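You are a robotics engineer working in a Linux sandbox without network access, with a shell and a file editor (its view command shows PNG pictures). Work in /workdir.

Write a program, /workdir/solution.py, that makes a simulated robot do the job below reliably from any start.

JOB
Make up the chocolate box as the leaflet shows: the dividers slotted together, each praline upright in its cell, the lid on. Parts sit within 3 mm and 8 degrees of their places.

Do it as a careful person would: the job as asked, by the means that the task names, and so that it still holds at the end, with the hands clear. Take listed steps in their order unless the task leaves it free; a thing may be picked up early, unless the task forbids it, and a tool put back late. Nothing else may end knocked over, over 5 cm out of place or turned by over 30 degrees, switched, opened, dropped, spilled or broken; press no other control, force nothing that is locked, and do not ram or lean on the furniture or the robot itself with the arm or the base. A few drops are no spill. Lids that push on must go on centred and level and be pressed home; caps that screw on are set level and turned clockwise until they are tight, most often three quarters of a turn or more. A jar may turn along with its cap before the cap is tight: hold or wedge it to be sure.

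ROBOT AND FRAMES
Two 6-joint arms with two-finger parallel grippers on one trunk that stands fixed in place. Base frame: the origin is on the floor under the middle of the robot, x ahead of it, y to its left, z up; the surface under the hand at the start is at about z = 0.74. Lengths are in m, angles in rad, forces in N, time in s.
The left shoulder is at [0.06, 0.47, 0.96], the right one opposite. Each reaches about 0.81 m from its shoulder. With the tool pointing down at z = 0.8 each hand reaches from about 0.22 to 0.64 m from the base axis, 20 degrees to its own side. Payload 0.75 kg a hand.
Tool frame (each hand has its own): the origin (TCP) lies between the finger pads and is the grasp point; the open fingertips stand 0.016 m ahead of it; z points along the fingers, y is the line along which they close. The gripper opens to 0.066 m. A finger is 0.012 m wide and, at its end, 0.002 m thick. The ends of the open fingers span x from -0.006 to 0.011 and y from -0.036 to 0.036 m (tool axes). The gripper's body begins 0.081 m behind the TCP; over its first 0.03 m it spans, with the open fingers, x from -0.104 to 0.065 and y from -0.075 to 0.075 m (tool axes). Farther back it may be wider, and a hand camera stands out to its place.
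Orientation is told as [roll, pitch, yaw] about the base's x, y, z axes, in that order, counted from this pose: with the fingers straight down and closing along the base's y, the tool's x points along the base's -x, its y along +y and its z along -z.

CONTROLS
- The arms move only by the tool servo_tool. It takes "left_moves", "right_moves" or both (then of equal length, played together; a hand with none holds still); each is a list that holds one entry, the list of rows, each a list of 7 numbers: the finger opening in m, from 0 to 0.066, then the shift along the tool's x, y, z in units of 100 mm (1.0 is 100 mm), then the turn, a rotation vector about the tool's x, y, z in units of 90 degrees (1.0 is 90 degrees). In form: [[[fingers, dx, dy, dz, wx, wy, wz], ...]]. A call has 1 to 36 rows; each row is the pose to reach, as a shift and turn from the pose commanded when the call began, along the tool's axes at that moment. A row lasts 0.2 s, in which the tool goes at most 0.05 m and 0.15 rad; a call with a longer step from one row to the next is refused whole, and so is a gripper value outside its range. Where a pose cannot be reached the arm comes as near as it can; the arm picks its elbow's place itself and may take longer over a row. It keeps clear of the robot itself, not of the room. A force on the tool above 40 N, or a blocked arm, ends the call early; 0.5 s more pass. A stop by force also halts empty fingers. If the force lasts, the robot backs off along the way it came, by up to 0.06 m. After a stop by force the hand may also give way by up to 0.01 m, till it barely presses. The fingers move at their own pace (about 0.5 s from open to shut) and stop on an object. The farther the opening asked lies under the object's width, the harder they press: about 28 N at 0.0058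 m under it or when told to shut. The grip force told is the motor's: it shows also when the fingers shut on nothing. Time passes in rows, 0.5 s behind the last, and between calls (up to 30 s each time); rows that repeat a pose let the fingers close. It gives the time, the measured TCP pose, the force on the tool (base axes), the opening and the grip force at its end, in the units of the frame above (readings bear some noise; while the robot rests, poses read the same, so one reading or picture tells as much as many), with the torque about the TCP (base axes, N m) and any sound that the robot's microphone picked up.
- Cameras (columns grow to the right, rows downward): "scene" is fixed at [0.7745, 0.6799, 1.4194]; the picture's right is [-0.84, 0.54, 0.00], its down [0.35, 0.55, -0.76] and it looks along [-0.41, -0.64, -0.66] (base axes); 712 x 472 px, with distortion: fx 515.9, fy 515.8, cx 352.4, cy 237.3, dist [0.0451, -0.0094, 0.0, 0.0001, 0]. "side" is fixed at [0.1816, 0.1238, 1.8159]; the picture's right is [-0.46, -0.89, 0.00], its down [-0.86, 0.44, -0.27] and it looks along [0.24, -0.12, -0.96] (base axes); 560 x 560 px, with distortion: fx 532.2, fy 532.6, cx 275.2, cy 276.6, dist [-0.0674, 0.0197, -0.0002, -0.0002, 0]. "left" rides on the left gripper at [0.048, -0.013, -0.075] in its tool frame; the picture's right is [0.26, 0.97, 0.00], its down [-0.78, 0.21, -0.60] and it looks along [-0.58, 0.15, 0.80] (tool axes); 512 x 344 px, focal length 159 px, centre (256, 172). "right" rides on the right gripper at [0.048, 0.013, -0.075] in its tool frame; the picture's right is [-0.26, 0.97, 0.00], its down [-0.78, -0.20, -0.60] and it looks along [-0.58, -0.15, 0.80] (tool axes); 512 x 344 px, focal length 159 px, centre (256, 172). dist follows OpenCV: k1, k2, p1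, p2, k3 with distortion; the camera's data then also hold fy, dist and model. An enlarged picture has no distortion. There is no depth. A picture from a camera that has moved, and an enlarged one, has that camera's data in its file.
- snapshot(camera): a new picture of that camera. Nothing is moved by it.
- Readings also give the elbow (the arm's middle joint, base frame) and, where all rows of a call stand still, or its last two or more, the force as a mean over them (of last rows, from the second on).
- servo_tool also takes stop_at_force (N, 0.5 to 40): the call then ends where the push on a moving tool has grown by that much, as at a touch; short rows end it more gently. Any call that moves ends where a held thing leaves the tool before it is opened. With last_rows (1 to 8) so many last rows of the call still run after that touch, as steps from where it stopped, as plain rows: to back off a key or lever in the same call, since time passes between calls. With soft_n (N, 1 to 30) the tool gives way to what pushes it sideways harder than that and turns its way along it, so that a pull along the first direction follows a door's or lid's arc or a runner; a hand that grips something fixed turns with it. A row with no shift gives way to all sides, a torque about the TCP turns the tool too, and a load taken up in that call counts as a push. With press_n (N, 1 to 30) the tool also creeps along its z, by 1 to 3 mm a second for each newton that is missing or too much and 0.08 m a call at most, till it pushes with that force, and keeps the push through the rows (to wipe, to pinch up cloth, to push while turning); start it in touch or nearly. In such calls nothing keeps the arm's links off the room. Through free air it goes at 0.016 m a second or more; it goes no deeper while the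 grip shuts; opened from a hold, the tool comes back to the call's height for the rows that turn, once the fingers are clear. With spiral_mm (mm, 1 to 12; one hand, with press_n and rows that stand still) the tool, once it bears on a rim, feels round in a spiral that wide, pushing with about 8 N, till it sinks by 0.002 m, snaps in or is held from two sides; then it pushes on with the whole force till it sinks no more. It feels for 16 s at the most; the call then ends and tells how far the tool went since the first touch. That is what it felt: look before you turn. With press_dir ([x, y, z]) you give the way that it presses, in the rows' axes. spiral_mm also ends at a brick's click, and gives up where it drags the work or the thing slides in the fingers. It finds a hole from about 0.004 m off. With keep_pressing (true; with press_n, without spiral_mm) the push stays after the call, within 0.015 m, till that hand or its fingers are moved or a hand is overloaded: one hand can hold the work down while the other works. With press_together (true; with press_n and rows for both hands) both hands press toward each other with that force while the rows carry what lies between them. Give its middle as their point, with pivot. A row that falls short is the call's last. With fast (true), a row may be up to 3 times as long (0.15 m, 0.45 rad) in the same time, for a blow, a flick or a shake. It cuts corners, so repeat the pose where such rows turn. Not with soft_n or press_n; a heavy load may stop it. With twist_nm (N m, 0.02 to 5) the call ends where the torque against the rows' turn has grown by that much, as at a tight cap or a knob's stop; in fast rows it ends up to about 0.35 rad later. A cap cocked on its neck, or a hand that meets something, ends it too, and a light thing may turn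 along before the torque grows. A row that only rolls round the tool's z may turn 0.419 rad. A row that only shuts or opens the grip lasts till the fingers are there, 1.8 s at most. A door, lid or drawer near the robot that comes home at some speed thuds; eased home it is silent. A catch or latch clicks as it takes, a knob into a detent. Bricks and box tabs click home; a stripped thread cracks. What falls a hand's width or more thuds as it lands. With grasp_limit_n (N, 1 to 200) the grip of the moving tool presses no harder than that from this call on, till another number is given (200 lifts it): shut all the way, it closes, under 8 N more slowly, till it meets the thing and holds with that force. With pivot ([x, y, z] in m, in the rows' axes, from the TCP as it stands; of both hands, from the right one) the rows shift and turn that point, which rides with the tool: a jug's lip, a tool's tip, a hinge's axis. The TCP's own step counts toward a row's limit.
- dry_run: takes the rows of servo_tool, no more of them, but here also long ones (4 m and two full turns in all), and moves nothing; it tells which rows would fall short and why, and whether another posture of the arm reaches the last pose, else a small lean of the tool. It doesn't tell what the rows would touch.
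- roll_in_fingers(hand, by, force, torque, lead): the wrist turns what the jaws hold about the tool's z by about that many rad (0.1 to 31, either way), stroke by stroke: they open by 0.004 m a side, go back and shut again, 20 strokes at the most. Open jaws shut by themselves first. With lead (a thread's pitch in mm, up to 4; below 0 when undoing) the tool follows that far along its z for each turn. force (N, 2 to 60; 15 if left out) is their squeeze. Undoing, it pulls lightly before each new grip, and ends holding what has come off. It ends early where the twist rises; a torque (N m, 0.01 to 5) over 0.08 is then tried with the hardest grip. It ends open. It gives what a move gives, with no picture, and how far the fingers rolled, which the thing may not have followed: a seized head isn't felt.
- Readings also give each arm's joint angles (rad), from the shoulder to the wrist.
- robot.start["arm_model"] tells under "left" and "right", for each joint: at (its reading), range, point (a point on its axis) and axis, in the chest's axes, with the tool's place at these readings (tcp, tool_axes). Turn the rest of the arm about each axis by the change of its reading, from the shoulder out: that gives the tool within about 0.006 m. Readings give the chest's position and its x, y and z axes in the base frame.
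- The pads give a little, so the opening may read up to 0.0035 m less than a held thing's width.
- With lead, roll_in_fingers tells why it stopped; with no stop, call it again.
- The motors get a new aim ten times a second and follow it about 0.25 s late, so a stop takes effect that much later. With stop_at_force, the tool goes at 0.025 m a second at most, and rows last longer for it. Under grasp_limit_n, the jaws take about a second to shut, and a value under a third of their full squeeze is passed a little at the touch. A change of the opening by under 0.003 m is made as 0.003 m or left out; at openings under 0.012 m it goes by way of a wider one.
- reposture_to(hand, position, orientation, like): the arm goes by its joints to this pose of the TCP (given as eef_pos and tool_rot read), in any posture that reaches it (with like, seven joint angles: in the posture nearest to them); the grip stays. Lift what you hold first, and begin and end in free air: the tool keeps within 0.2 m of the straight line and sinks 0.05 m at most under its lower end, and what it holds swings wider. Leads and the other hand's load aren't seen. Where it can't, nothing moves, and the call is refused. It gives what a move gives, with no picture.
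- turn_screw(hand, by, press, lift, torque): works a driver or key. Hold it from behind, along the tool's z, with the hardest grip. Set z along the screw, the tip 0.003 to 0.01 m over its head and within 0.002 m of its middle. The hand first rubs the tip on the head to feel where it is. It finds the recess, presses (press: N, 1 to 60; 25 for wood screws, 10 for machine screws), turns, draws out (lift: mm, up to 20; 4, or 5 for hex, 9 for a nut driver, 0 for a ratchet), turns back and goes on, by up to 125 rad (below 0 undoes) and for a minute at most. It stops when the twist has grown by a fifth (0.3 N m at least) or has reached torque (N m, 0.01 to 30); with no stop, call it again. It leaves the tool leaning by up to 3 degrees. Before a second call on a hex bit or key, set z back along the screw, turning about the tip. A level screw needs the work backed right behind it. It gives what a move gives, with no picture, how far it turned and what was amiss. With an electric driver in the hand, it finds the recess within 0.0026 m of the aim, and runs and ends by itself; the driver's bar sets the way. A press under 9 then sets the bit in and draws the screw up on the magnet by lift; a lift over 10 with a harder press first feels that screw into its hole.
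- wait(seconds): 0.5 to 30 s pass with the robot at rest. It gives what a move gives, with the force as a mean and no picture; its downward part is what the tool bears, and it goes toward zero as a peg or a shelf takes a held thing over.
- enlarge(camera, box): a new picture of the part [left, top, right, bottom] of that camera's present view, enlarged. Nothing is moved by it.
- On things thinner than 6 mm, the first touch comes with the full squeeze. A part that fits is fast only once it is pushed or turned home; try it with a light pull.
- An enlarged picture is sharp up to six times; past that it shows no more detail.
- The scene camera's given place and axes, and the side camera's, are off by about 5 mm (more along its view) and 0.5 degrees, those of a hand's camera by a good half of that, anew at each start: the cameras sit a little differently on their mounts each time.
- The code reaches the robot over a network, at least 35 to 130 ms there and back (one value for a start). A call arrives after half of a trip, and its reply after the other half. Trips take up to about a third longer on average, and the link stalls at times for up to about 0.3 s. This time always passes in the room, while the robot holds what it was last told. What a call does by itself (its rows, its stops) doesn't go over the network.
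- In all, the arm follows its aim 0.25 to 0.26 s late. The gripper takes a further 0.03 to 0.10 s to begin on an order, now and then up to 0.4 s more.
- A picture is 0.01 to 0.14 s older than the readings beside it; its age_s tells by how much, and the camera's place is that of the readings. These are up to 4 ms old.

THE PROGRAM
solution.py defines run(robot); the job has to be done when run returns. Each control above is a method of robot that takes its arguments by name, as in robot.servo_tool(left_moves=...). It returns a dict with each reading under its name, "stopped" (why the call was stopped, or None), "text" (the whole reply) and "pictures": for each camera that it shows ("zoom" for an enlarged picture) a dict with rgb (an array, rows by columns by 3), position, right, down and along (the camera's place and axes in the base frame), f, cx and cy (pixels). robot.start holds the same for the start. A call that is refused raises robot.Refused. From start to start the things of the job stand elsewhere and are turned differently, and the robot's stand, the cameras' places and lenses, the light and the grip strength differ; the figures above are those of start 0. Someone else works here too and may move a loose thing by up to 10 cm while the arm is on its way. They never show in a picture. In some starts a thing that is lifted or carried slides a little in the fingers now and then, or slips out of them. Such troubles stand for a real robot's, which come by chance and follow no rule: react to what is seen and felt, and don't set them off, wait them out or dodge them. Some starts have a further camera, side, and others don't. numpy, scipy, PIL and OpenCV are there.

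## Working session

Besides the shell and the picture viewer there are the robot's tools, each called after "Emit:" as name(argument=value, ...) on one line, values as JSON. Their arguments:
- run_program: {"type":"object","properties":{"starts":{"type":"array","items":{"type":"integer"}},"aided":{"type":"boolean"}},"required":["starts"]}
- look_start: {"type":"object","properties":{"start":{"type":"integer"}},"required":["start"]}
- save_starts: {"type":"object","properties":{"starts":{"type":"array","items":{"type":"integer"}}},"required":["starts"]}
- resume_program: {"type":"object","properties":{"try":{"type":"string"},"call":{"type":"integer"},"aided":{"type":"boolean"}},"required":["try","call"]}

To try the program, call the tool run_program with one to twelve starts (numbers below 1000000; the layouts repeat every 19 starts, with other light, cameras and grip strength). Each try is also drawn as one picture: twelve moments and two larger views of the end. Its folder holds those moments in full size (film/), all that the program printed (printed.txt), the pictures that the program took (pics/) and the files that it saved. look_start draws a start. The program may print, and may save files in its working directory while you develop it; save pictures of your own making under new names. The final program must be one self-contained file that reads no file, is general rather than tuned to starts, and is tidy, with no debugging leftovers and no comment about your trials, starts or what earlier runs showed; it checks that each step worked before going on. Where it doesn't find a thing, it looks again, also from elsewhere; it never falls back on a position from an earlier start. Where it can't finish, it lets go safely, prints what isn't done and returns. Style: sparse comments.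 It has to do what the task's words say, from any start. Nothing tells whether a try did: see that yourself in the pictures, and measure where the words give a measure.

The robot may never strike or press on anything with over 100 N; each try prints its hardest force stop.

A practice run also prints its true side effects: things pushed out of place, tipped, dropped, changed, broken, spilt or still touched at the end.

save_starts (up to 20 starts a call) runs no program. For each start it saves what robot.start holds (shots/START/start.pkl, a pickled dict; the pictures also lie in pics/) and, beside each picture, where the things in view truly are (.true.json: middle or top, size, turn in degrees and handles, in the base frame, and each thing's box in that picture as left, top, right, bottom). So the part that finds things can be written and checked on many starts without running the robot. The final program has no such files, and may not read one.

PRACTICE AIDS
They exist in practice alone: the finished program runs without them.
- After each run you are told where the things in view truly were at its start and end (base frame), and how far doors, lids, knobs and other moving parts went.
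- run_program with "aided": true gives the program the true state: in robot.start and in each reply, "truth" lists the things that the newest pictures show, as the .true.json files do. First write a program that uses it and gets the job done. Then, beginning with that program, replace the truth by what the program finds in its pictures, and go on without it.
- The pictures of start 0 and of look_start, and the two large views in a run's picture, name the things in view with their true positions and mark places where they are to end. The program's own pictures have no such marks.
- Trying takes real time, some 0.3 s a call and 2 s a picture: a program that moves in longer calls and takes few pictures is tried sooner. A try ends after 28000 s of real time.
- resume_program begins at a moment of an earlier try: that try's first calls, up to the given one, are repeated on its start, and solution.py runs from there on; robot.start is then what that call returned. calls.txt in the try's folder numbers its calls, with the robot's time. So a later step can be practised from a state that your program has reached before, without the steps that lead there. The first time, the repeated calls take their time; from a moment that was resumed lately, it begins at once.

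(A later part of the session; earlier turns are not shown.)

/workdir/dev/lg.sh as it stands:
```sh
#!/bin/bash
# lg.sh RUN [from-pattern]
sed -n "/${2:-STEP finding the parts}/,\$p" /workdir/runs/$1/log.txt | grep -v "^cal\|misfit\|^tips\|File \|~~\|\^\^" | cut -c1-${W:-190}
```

```bash
cd /workdir; W=200 dev/lg.sh 024_start68 "STEP short divider 3" | grep -v "trim\|watch" | head -34; grep "^spot" runs/024_start68/log.txt;  W=165 dev/lg.sh 024_start74 "STEP short divider 3" | grep -v "trim\|watch" | head -32
```

```text
STEP short divider 3 405.7
close 117 <[388.3 358.1 745.9] [ -0.    0.1 -79.1]> 0.83 184
close 118 <[388.  357.7 745.6] [ -1.7   1.5 -79. ]> 0.85 194
pinched 1.0 <[12.  -0.4 29.3] [ -0.  179.9   3.4]>
  fit: hand <[13.4  0.6 27.8] [ -0.1 179.8   0.7]> place <[-1.9 -0.6 40.3] [-0.3 -0.8 19.7]> 0.69 134 [ 1.4 -2.2  4.3]
  slot [-40.66  -0.57  13.5 ] 0.89 548
  fit: hand <[13.2  1.  28.6] [ -0.3 179.6  -0.1]> place <[-1.1  0.2 28.2] [ 0.5 -0.5 20. ]> 0.67 127 [ 0.9 -1.7  3.6]
  slot [-40.61  -0.52  13.5 ] 0.89 525
  fit: hand <[13.5  0.8 28.7] [ -0.3 179.5  -0. ]> place <[-0.2 -0.5 14.9] [ 0.  -0.  -0.3]> 0.58 96 [ 1.8 -2.4  3. ]
  slot [-40.58  -0.43  13.33] 0.85 518
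  mouth <[-0.3 -0.2  6.6] [ 0.1 -0.1 -0.3]> [-0.2 -0.6  3.5]
  seat 0 <[-0.5 -0.5  1.2] [ 0.  -0.1 -0.3]> [ 0.7 -2.   3.9] 1.0
SHORTFALL ["left hand out of reach, approached as far as the arm can: row 1 (row 1: the arm would meet the robot's body; short by 0.008 m and 0.0 rad)"]
STOP left None [ 1.8 -2.   4.1] 446.1 <[223.1 122.1 827.3] [155.7  89.2  -0.2]>
anchor left [ 0.   0.  -0.1 -0.   0.1  0. ] [[-0.0, -0.0, 0.0, 0.3, -0.3, 0.1], [0.1, -0.3, 0.5, -0.1, -0.2, -0.2]] None
SHORTFALL ["left hand out of reach, approached as far as the arm can: row 2 (row 2: the arm would meet the robot's body; short by 0.015 m and 0.017 rad)"]
STOP left None [ 1.6 -2.5  3.8] 449.6 <[221.2 123.4 833. ] [-156.   -89.3    0.1]>
anchor left [-0.   0.  -0.1 -0.   0.1 -0. ] [[-0.0, -0.0, 0.0, 0.3, -0.3, 0.1], [0.1, -0.3, 0.5, -0.1, -0.2, -0.2]] None
SHORTFALL ["left hand out of reach, approached as far as the arm can: row 3 (row 3: the arm would meet the robot's body; short by 0.011 m and 0.017 rad)"]
STOP left None [ 1.2 -2.1  4.4] 453.4 <[221.6 124.2 827.6] [-155.8  -89.7    0.1]>
anchor left [-0.   0.  -0.1  0.   0.1  0.2] [[-0.0, -0.0, 0.0, 0.3, -0.3, 0.1], [0.1, -0.3, 0.5, -0.1, -0.2, -0.2]] None
SHORTFALL ["left hand out of reach, approached as far as the arm can: row 2 (row 2: the arm would meet the robot's body; short by 0.014 m and 0.017 rad)"]
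STOP left None [ 2.1 -2.   4.8] 457.0 <[221.2 124.6 832. ] [-155.5  -89.7    0. ]>
anchor left [-0.   0.  -0.1 -0.   0.1 -0. ] [[-0.0, -0.0, 0.0, 0.3, -0.3, 0.1], [0.1, -0.3, 0.5, -0.1, -0.2, -0.2]] None
SHORTFALL ["left hand out of reach, approached as far as the arm can: row 3 (row 3: the arm would meet the robot's body; short by 0.006 m and 0.0 rad)"]
STOP left None [ 0.6 -1.8  3.8] 460.8 <[222.3 122.3 825.5] [-155.9  -89.7    0.1]>
anchor left [-0.  -0.  -0.  -0.   0.1 -0. ] [[-0.0, -0.0, 0.0, 0.3, -0.3, 0.1], [0.1, -0.3, 0.5, -0.1, -0.2, -0.2]] None
SHORTFALL ["left hand out of reach, approached as far as the arm can: row 2 (row 2: the arm would meet the robot's body; short by 0.009 m and 0.0 rad)"]
STOP left None [ 1.6 -2.5  4.9] 464.3 <[222.7 123.1 826.4] [-155.8  -89.8   -0. ]>
anchor left [ 0.  -0.  -0.1  0.1  0.1 -0. ] [[-0.0, -0.0, 0.0, 0.3, -0.3, 0.1], [0.1, -0.3, 0.5, -0.1, -0.2, -0.2]] None
SHORTFALL ["left hand out of reach, approached as far as the arm can: row 2 (row 2: the arm would meet the robot's body; short by 0.009 m and 0.0 rad)"]
STOP left None [ 1.3 -2.2  3.6] 467.9 <[222.5 123.6 829.1] [-155.6  -89.7    0.1]>
anchor left [-0.  -0.  -0.1 -0.   0.1 -0. ] [[-0.0, -0.0, 0.0, 0.3, -0.3, 0.1], [0.1, -0.3, 0.5, -0.1, -0.2, -0.2]] None
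SHORTFALL ["left hand out of reach, approached as far as the arm can: row 2 (row 2: the arm would meet the robot's body; short by 0.017 m and 0.017 rad)"]
spot <[312.  88. 740.] [  0.   0. 150.]> 7.116
STEP short divider 3 373.3
close 115 <[444.9 241.  746.3] [ -0.   0. -90.]> 0.74 170
close 116 <[446.2 240.9 746.5] [  3.1  -3.1 -89.9]> 0.85 188
pinched 0.7 <[12.1  0.3 29.1] [  -0.4 -179.9    6.2]>
  fit: hand <[10.5 -1.1 29.8] [   0.  -178.3    0.3]> place <[-0.1  1.1 37.3] [ 0.   1.7 20.5]> 0.64 127 [ 1.1 -0.4  4.2]
  slot [-39.31  -0.85  13.56] 0.87 465
  fit: hand <[ 6.7 -1.4 28.6] [ -0.5 179.7   0.4]> place <[ 5.4  2.2 30.3] [ 0.1 -1.8 20. ]> 0.7 121 [-6.1 12.3  2.9]
  slot [-39.31  -0.79  13.55] 0.87 449
  fit: hand <[ 6.3 -1.3 28.6] [ -0.7 179.8   0.4]> place <[ 0.8  0.7 13.3] [-0.2  0.3 -0.3]> 0.85 140 [0.4 0.7 3.7]
  slot [-39.35  -0.83  14.02] 0.82 438
  mouth <[ 1.  -1.2  8.5] [-0.4 -0.1 -0. ]> [-6.9 13.2  6.8]
  seat 0 <[ 1.1 -1.4  8.4] [ 0.2 -0.   0. ]> [-2.   4.9  6. ] 0.7
  fit: hand <[ 6.6 -1.  28.6] [ -0.7 179.7   0.4]> place <[ 0.1 -0.5 14.8] [-0.3 -0.1 -0.3]> 0.85 144 [  9.  -17.1  -5.2]
  slot [-40.34  -0.79  13.97] 0.79 448
  mouth <[ 0.8 -1.2  8.7] [-0.1 -0.2 -0.3]> [-5.8  7.7  7.2]
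  seat 1 <[ 0.8 -1.9  8.4] [ 0.1 -0.1 -0.3]> [-4.9 10.4  8.3] 0.7
  fit: hand <[ 6.5 -1.  28.5] [ -0.6 179.8   0.3]> place <[ 0.9 -1.  15.3] [-0.1 -0.1  0.1]> 0.84 136 [  8.6 -16.6  -6.9]
  slot [-40.21  -0.76  14.06] 0.81 467
  mouth <[0.6 0.5 9.1] [-0.   0.  -0.1]> [-7.5 12.4  7.1]
  seat 2 <[ 1.1 -1.4  8.8] [-0.1  0.  -0.1]> [-3.6  6.2 12.1] 0.7
  fit: hand <[ 6.4 -0.8 28.7] [ -0.7 179.7   0.3]> place <[ 1.  -1.6 15.7] [-0.7 -0.1 -0.3]> 0.85 139 [  7.4 -15.   -6.5]
  slot [-40.    -0.69  14.  ] 0.81 459
  mouth <[0.4 1.2 8.5] [0.4 0.1 0. ]> [-7.9 13.9  8. ]
  seat 3 <[ 0.6 -0.8  8.3] [ 0.2  0.1 -0. ]> [-6.9 13.6 13.3] 0.7
  fit: hand <[ 13.5 -61.7  76.3] [   0.7 -179.7   -0.9]> place <[ 0.4 -1.   0.2] [-0.3  0.  -0.4]> 0.95 272 [  7.3 -14.5  -3.1]
 CHECK 77 <[ 0.4 -1.   0.2] [-0.3  0.  -0.4]> 1.3
STEP the pralines 440.8
PACK 1 [ 60.  -20.   14.2] 2.7 [array([-97.,  15.]), array([-30.,  15.])]
take 1 131 [ 0.09  0.15 -0.55] 3 0.84 0.88
  gripped 24.1 [ 2.78  0.   16.49] 4.0
  box 132 <[294.9  24.8 740.7] [ -0.    0.5 112. ]> 0.97 208
  in hand 133 24.1 [ 2.78  0.   16.49] [ 2.43 -0.34 15.47] 3 0.86
```

```bash
cd /workdir; wc -l src/*.py dev/*.py; cat src/10_geom.py src/20_vision.py src/30_shapes.py
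```

```text
    94 src/10_geom.py
   205 src/20_vision.py
    90 src/30_shapes.py
   243 src/40_arm.py
   146 src/50_find.py
    84 src/55_pralines_seen.py
   186 src/60_cell.py
   266 src/70_table.py
   246 src/75_dividers.py
   306 src/80_pralines.py
   158 src/85_lid.py
    57 src/90_run.py
   205 dev/b.py
    26 dev/base0.py
    45 dev/dbg.py
    13 dev/e1.py
   175 dev/e2.py
    13 dev/ed.py
    30 dev/hdr.py
    29 dev/kin0.py
   205 dev/m0.py
     9 dev/mont.py
     8 dev/off.py
    17 dev/p1.py
    47 dev/p2.py
    23 dev/p3.py
     7 dev/p4.py
    67 dev/p5.py
    60 dev/p6.py
   165 dev/p7.py
    18 dev/p8.py
     3 dev/see.py
    20 dev/st.py
    15 dev/st2.py
    17 dev/st3.py
    16 dev/t1.py
     7 dev/t2.py
    22 dev/t3.py
    22 dev/t4.py
    17 dev/t41.py
    18 dev/t5.py
    29 dev/t6.py
    19 dev/t7.py
    19 dev/t8.py
    16 dev/u1.py
    19 dev/u2.py
    12 dev/u3.py
    22 dev/u4.py
    12 dev/u5.py
     8 dev/u6.py
    24 dev/u7.py
    27 dev/v1.py
    15 dev/v2.py
   120 dev/vis0.py
    30 dev/x1.py
    13 dev/x2.py
    15 dev/x3.py
    19 dev/x4.py
    30 dev/x5.py
    29 dev/x6.py
    27 dev/x7.py
    15 dev/x8.py
  3920 total
"""Makes up the chocolate box: dividers, pralines, lid."""
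import re
from contextlib import suppress
from copy import copy
from functools import cache, partial
from itertools import combinations

import cv2
import numpy as np
from scipy.optimize import least_squares
from scipy.spatial import ConvexHull
from scipy.spatial.transform import Rotation

MM = 1e-3
DEG = np.pi / 180
UP = np.array([0.0, 0.0, 1.0])


class Trouble(Exception):
    """A step did not work out."""


class Stopped(Trouble):
    """A move ended early; the hand has backed off."""


# ---------------------------------------------------------------- geometry

def turn(vector):
    return cv2.Rodrigues(np.array(vector, float))[0]


def turn_of(R):
    return Rotation.from_matrix(R).as_rotvec()


def about_z(angle):
    return turn([0, 0, angle])


def wrap(angle, period=2 * np.pi):
    return (angle + period / 2) % period - period / 2


def norm(v):
    return float(np.linalg.norm(v))


def heading(v):
    return float(np.arctan2(v[1], v[0]))


def pointing_down(yaw, lean=0.0):
    """Tool axes that face along yaw, with the fingers leaning forward by lean."""
    return about_z(yaw) @ turn([0, -lean, 0]) @ np.diag([-1.0, 1.0, -1.0])


class Pose:
    def __init__(self, p=(0, 0, 0), R=np.eye(3)):
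        self.p, self.R = np.array(p, float), np.array(R, float)

    def __matmul__(self, other):
        if isinstance(other, Pose):
            return Pose(self.p + self.R @ other.p, self.R @ other.R)
        return np.asarray(other, float) @ self.R.T + self.p

    def __add__(self, shift):
        return Pose(self.p + shift, self.R)

    @property
    def inv(self):
        return Pose(-self.R.T @ self.p, self.R.T)

    @property
    def yaw(self):
        return heading(self.R[:, 0])

    @property
    def tilt(self):
        return float(np.arccos(np.clip(self.R[2, 2], -1, 1)))

    @property
    def vector(self):
        return np.r_[self.p, turn_of(self.R)]


def moved(vector):
    return Pose(vector[:3], turn(vector[3:]))


def flat(x, y, z, yaw):
    return Pose([x, y, z], about_z(yaw))


# ---------------------------------------------------------------- pictures and model fitting

RED, GOLD, BLUE, WHITE, DARK, SHINE, MAT, CUP, OTHER = range(1, 10)


def ramp(x, low, high):
    return np.clip((x - low) / (high - low), 0, 1)


def likeness(rgb, stuff):
    """Grows the more a colour looks like this stuff; only differences count for SHINE, WHITE and DARK."""
    log = np.log(rgb + 12.0)
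    red, yellow = log[..., 0] - log[..., 1], log[..., 1] - log[..., 2]
    if stuff == RED:
        return ramp(red, 0.35, 0.8)
    if stuff == GOLD:
        return ramp(yellow, 0.3, 0.6) * ramp(red, 0.85, 0.6)
    if stuff == SHINE:
        return likeness(rgb, GOLD) + 1.5 * log[..., 1]
    if stuff == BLUE:
        return ramp(yellow, -0.15, -0.45)
    if stuff == MAT:
        return ramp(red + 0.5 * yellow, 0.14, 0.02) * ramp(rgb.max(-1), 45, 70)
    if stuff == CUP:
        brown = np.maximum(ramp(red - 0.8 * yellow, 0.02, 0.14), ramp(rgb.max(-1), 32, 20))
        return brown * ramp(red, 0.85, 0.6) * ramp(yellow, -0.2, -0.08) * ramp(rgb.max(-1), 125, 95)
    if stuff == WHITE:
        return 1.5 * log.min(-1)
    return -1.2 * log.max(-1)


class View:
    def __init__(self, picture):
        self.rgb = picture["rgb"].astype(np.float32)
        axes = np.array([picture["right"], picture["down"], picture["along"]]).T
        self.pose = Pose(picture["position"], Rotation.from_matrix(axes).as_matrix())
        self.f = picture["f"]
        self.centre = np.array([picture["cx"], picture["cy"]]) - 0.5
        self.dist = picture.get("dist", (0, 0))
        self.size = np.array(self.rgb.shape[1::-1])
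        self.hidden = np.zeros(self.rgb.shape[:2], np.uint8)

    def depth(self, points):
        return (np.asarray(points) - self.pose.p) @ self.pose.R[:, 2]

    def project(self, points):
        q = self.pose.inv @ points
        x = q[..., :2] / np.maximum(q[..., 2:], 2 * MM)
        if self.dist[0]:
            r = np.minimum((x * x).sum(-1, keepdims=True), 1.5)
            x = x * (1 + self.dist[0] * r + self.dist[1] * r * r)
        return x * self.f + self.centre

    def rays(self, pixels):
        x = (np.asarray(pixels) - self.centre) / self.f
        return np.concatenate([x, np.ones_like(x[..., :1])], -1) @ self.pose.R.T

    def colours(self, pixels):
        u = np.asarray(pixels, np.float32)
        return cv2.remap(self.rgb, u[..., 0], u[..., 1], cv2.INTER_LINEAR, borderMode=cv2.BORDER_REPLICATE)

    def shows(self, pixels, margin=2):
        inside = (pixels >= margin).all(-1) & (pixels <= self.size - 1 - margin).all(-1)
        u = np.clip(np.round(pixels), 0, self.size - 1).astype(int)
        return inside & (self.hidden[u[..., 1], u[..., 0]] == 0)

    def paint(self, mask, points, value=1):
        outline = cv2.convexHull(np.round(np.clip(self.project(points), -2e4, 2e4) * 8).astype(np.int32))
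        cv2.fillConvexPoly(mask, outline, value, cv2.LINE_8, 3)


class Part:
    """A convex solid of one stuff, from its corners in mm."""

    def __init__(self, corners, stuff):
        hull = ConvexHull(np.array(corners, float) * MM)
        self.stuff, self.corners = stuff, hull.points[hull.vertices]
        _, first, face = np.unique(hull.equations.round(6) + 0.0, axis=0, return_index=True, return_inverse=True)
        face = face.ravel()
        self.planes = hull.equations[first]
        edges = [(np.delete(hull.simplices[i], k), face[i], face[j])
                 for i, row in enumerate(hull.neighbors) for k, j in enumerate(row) if face[i] < face[j]]
        self.edges = hull.points[np.array([e[0] for e in edges])]
        self.sides = np.array([e[1:] for e in edges])

    def outline(self, eye, step):
        """Points on the edges that bound the solid as seen from eye, and their directions."""
        front = self.planes[:, :3] @ eye + self.planes[:, 3] > 0
        edges = self.edges[front[self.sides[:, 0]] != front[self.sides[:, 1]]]
        along = edges[:, 1] - edges[:, 0]
        length = np.linalg.norm(along, axis=1)
        count = np.maximum(np.where(length > 1.5 * MM, 2, 1), np.round(length / step)).astype(int)
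        which = np.repeat(np.arange(len(edges)), count)
        share = (np.arange(len(which)) - (np.cumsum(count) - count)[which] + 0.5) / count[which]
        return edges[which, 0] + along[which] * share[:, None], (along / length[:, None])[which]

    def hit(self, eye, rays):
        speed = rays @ self.planes[:, :3].T
        t = -(self.planes[:, :3] @ eye + self.planes[:, 3]) / np.where(speed == 0, 1e-12, speed)
        enter, leave = np.where(speed < 0, t, -np.inf).max(1), np.where(speed < 0, np.inf, t).min(1)
        return np.where((enter < leave) & (enter > 0), enter, np.inf)


def cast(bodies, eye, rays):
    depth, stuff = np.full(len(rays), np.inf), np.zeros(len(rays), int)
    for shape, pose in bodies:
        local_eye, local_rays = pose.inv @ eye, rays @ pose.R
        for part in shape:
            t = part.hit(local_eye, local_rays)
            stuff[t < depth] = part.stuff
            depth = np.minimum(depth, t)
    return depth, stuff


def contour(view, shape, pose, stuff, step, others=()):
    """Visible border of a stuff: model points, pixels, outward normals, depths."""
    found = [part.outline(pose.inv @ view.pose.p, step) for part in shape if stuff != SHINE or part.stuff == SHINE]
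    points, along = np.vstack([f[0] for f in found]), np.vstack([f[1] for f in found])
    pixels, depth = view.project(pose @ points), view.depth(pose @ points)
    tangent = view.project(pose @ (points + along * 1e-4)) - pixels
    length = np.linalg.norm(tangent, axis=1)
    keep = (depth > 0.02) & (length * depth > 0.1e-4 * view.f) & view.shows(pixels, 3)
    points, pixels, depth = points[keep], pixels[keep], depth[keep]
    normal = tangent[keep][:, ::-1] * [-1, 1] / length[keep, None]
    aside = normal * (3e-5 * view.f / depth)[:, None]
    bodies = [(shape, pose), *others]
    (t0, s0), (t1, s1) = (cast(bodies, view.pose.p, view.rays(pixels + k * aside)) for k in (-1, 1))
    if stuff == GOLD:
        s0, s1 = np.where(s0 == SHINE, GOLD, s0), np.where(s1 == SHINE, GOLD, s1)
    keep = ((s0 == stuff) != (s1 == stuff)) & (np.minimum(t0, t1) > depth - 1.2 * MM)
    normal = np.where((s0 == stuff)[:, None], normal, -normal)
    return points[keep], pixels[keep], normal[keep], depth[keep]


def find_edges(view, pixels, normal, stuff, reach):
    """Where, along each normal and within reach pixels, the stuff ends."""
    m = 4
    x = np.arange(-2 * int(reach + 4), 2 * int(reach + 4) + 1) * 0.5
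    line = pixels[:, None] + x[None, :, None] * normal[:, None]
    tangent = (normal[:, ::-1] * [-1, 1])[:, None]
    rgb = sum(view.colours(line + k * tangent) for k in (-1, 0, 1)) / 3
    like = likeness(rgb, stuff)

    def at(values, k):
        return values[:, m + 1 + k:len(x) - m - 1 + k]

    drop = np.minimum(np.maximum(at(like, -m), at(like, -2)) - at(like, m), 1)
    slope = np.linalg.norm(at(rgb, 1) - at(rgb, -1), axis=-1)
    score = np.where(drop > 0.3, drop * np.sqrt(slope), 0) * np.exp(-0.5 * (at(x[None], 0) / reach) ** 2)
    best = score.argmax(1) + m + 1
    window = rgb[np.arange(len(rgb))[:, None], best[:, None] + np.arange(-m - 1, m + 2)]
    rise = (window * (window[:, -2] - window[:, 1])[:, None]).sum(-1)
    rise = rise[:, 2:] - rise[:, :-2]
    rise = np.maximum(rise - 0.35 * rise.max(1, keepdims=True), 0)
    offset = x[best] + (rise * np.arange(-m, m + 1) * 0.5).sum(1) / (rise.sum(1) + 1e-6)
    edge = pixels + offset[:, None] * normal
    return edge, (score.max(1) > 0.8) & view.shows(edge + 2 * normal) & view.shows(edge - 2 * normal)


class Fit:
    """Pose of a shape that best explains its borders in the views.

    sigma: how far (m, rad, in the shape's axes) it may lie from the guess; reach: search widths in mm."""

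    def __init__(self, views, shape, guess, stuffs, sigma, reach=(4, 2, 1), step=2 * MM, others=()):
        self.pose, self.share, self.count, self.info = guess, 0.0, 0, np.zeros((6, 6))
        stiff = 1 / np.array(sigma) ** 2
        for width in reach:
            self.marks, expected = [], 0
            for view in views:
                for stuff in stuffs:
                    points, pixels, normal, depth = contour(view, shape, self.pose, stuff, step, others)
                    if len(points):
                        wide = max(2.0, width * MM * view.f / np.median(depth))
                        edge, ok = find_edges(view, pixels, normal, stuff, wide)
                        self.marks.append((view, points[ok], edge[ok], normal[ok]))
                        expected += len(points)
            if sum(len(mark[1]) for mark in self.marks) < 8:
                return
            for k in range(7):
                slopes, miss, noise = self.misses()
                scale = np.maximum(1.5 * noise, 0.6 * width * MM * 0.7 ** k)
                weight = 0.25 / (noise * (1 + (miss / scale) ** 2)) ** 2
                self.info = slopes.T @ (slopes * weight[:, None])
                pull = slopes.T @ (weight * miss) + stiff * (self.pose.inv @ guess).vector
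                self.pose = self.pose @ moved(np.linalg.solve(self.info + np.diag(stiff), pull))
        self.count = int((np.abs(miss) < 3 * noise).sum())
        self.share = self.count / expected

    @staticmethod
    def best(views, shape, guesses, *args, **options):
        return max((Fit(views, shape, guess, *args, **options) for guess in guesses), key=lambda fit: fit.count)

    def misses(self):
        slopes, miss, noise = [], [], []
        for view, points, edge, normal in self.marks:
            q = view.pose.inv @ (self.pose @ points)
            pixel = q[:, 2] / view.f
            out = np.c_[normal, -(normal * q[:, :2]).sum(1) / q[:, 2]] @ view.pose.R.T @ self.pose.R
            slopes.append(np.c_[out, np.cross(points, out)])
            miss.append(((edge - view.project(self.pose @ points)) * normal).sum(1) * pixel)
            noise.append(np.hypot(0.3 * pixel, 0.12 * MM))
        return np.vstack(slopes), np.concatenate(miss), np.concatenate(noise)


# ---------------------------------------------------------------- the things (mm; origin in the middle of the underside)

TABLE = 0.74
BOARD = TABLE + 6 * MM
FLOOR = 3.2 * MM
RIM = 30 * MM
DIVIDER_HEIGHT = 21 * MM
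LID_HEIGHT = 14 * MM


def cuboid(xs, ys, zs):
    return [(x, y, z) for x in xs for y in ys for z in zs]


def plate(outline):
    return Part([(x, y, z) for x, z in outline for y in (-1, 1)], GOLD)


def top_edge(x0, x1):
    return Part(cuboid((x0, x1), (-1, 1), (21, 21.02)), SHINE)


def tooth(x0, x1, bevel0, bevel1):
    return [plate([(x0, 10.5), (x0, 18), (x0 + bevel0, 21), (x1 - bevel1, 21), (x1, 18), (x1, 10.5)]),
            top_edge(x0 + bevel0, x1 - bevel1)]


class Divider:
    """A kind of divider: its solids, its holder's, where it is pinched (mm) and how far askew it enters the box."""

    def __init__(self, parts, length, holder, along, depth, skew):
        self.parts, self.length, self.along, self.depth, self.skew = parts, length, along * MM, depth * MM, skew * DEG
        self.holder = [Part(cuboid((-holder, holder), (1.4 * s, 9.4 * s), (0, 6)), OTHER) for s in (-1, 1)]

    def __iter__(self):
        return iter(self.parts)


BOX = ([Part(cuboid((-81.5, 81.5), (39 * s, 41.5 * s), (0, 30)), RED) for s in (-1, 1)]
       + [Part(cuboid((79 * s, 81.5 * s), (-39, 39), (0, 30)), RED) for s in (-1, 1)]
       + [Part(cuboid((-79, 79), (-39, 39), (0, 4.4)), OTHER)])
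LONG = Divider([plate([(-78.5, 0), (78.5, 0), (78.5, 10.5), (-78.5, 10.5)])] + tooth(-78.5, -41.35, 0, 1.35)
               + tooth(-38.65, -1.35, 1.35, 1.35) + tooth(1.35, 38.65, 1.35, 1.35) + tooth(41.35, 78.5, 1.35, 0),
               length=157, holder=47, along=-20, depth=9, skew=15)
SHORT = Divider([plate([(-38.5, 10.5), (38.5, 10.5), (38.5, 21), (-38.5, 21)]), top_edge(-38.5, 38.5)]
                + [plate([(38.5 * s, 0), (2.7 * s, 0), (1.35 * s, 3), (1.35 * s, 10.5), (38.5 * s, 10.5)]) for s in (-1, 1)],
                length=77, holder=24, along=12, depth=7, skew=20)
LID = ([Part(cuboid((-84, 84), (-44, 44), (0, 14)), RED),
        Part(cuboid((-80.3, 80.3), (-40.3, 40.3), (14, 14.05)), OTHER),
        Part(cuboid((-84.3, 84.3), (-9, 9), (0.2, 14.3)), GOLD)]
       + [Part(cuboid((3 * s,), (-9, 9), (14, 25)) + cuboid((22 * s, 39 * s), (-9, 9), (14, 38)), GOLD) for s in (-1, 1)])


def lathe(profile, stuff):
    angles = np.arange(18) * 20 * DEG
    return Part([(r * np.cos(a), r * np.sin(a), z) for r, z in profile for a in angles], stuff)


# A praline's origin is the middle of its cup's rim.
CUP_HEIGHT = 11 * MM
DOMES = {RED: [(11.9, 0), (11.7, 3.5), (10.3, 7), (7, 9.1), (2, 9.8)],
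         GOLD: [(12.2, 0), (12.1, 6.5), (11.1, 8.9), (8.5, 10)],
         BLUE: [(12.2, 0), (11.5, 2.9), (9, 6.9), (5.4, 9.8), (1.3, 11.3)],
         WHITE: [(12.3, 0), (12.1, 4.6), (10.9, 7.4), (7.5, 9), (3, 9.3)]}
PRALINE = {colour: [lathe([(10.7, -10.7), (13.3, 0)], CUP), lathe(dome, colour)] for colour, dome in DOMES.items()}


def fingertips(gap):
    return [Part([(x, s * (gap * 500 + y), z) for x, y, z in cuboid((-2.5, 7.6), (0, 1.45), (16,))
                  + [(-11.4, 2.1, -14), (14.8, 2.1, -14), (-11.4, 14.7, -14), (13.5, 14.7, -14)]], DARK) for s in (-1, 1)]


def finger_hulls(gap):
    """Corner lists (m, tool axes) that enclose the fingers."""
    hulls = (cuboid((-3.3, 8.4), (-0.5, 2.2), (16.7,)) + cuboid((-19, 21), (3.5, 26), (-40,)),
             cuboid((-19, 20), (4, 24), (-36,)) + cuboid((-23, 29), (4.5, 27), (-47, -58)) + cuboid((-23, 26), (4.5, 30), (-81,)))
    return [(np.array(hull) * MM + [0, gap / 2, 0]) * [1, s, 1] for hull in hulls for s in (-1, 1)]


HAND_HULLS = [np.array(cuboid((-104, 70), (-78, 78), (-62, -125))) * MM, np.array(cuboid((-70, 50), (-45, 45), (-125, -240))) * MM]
HAND_POINTS = np.array(cuboid(range(-104, 70, 13), range(-78, 79, 13), (-81,)) + cuboid((30, 50, 70), range(-39, 40, 13), (-64,))
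                       + cuboid((-104, -60, 70), (-78, 0, 78), (-100, -125)) + cuboid((-70, 50), (-45, 45), range(-145, -250, -20))) * MM


def finger_points(gap):
    """Points on the fingers' outer edges (m, tool axes)."""
    return np.array([(x, s * (gap * 500 + y), 16 - h) for h in np.r_[0:20:0.5, 20:60:4] for s in (-1, 1)
                     for x in (-2.5 - 0.3 * h, 2.5, 7.6 + 0.24 * h) for y in (0, 1.45 + 0.44 * h)]) * MM
```

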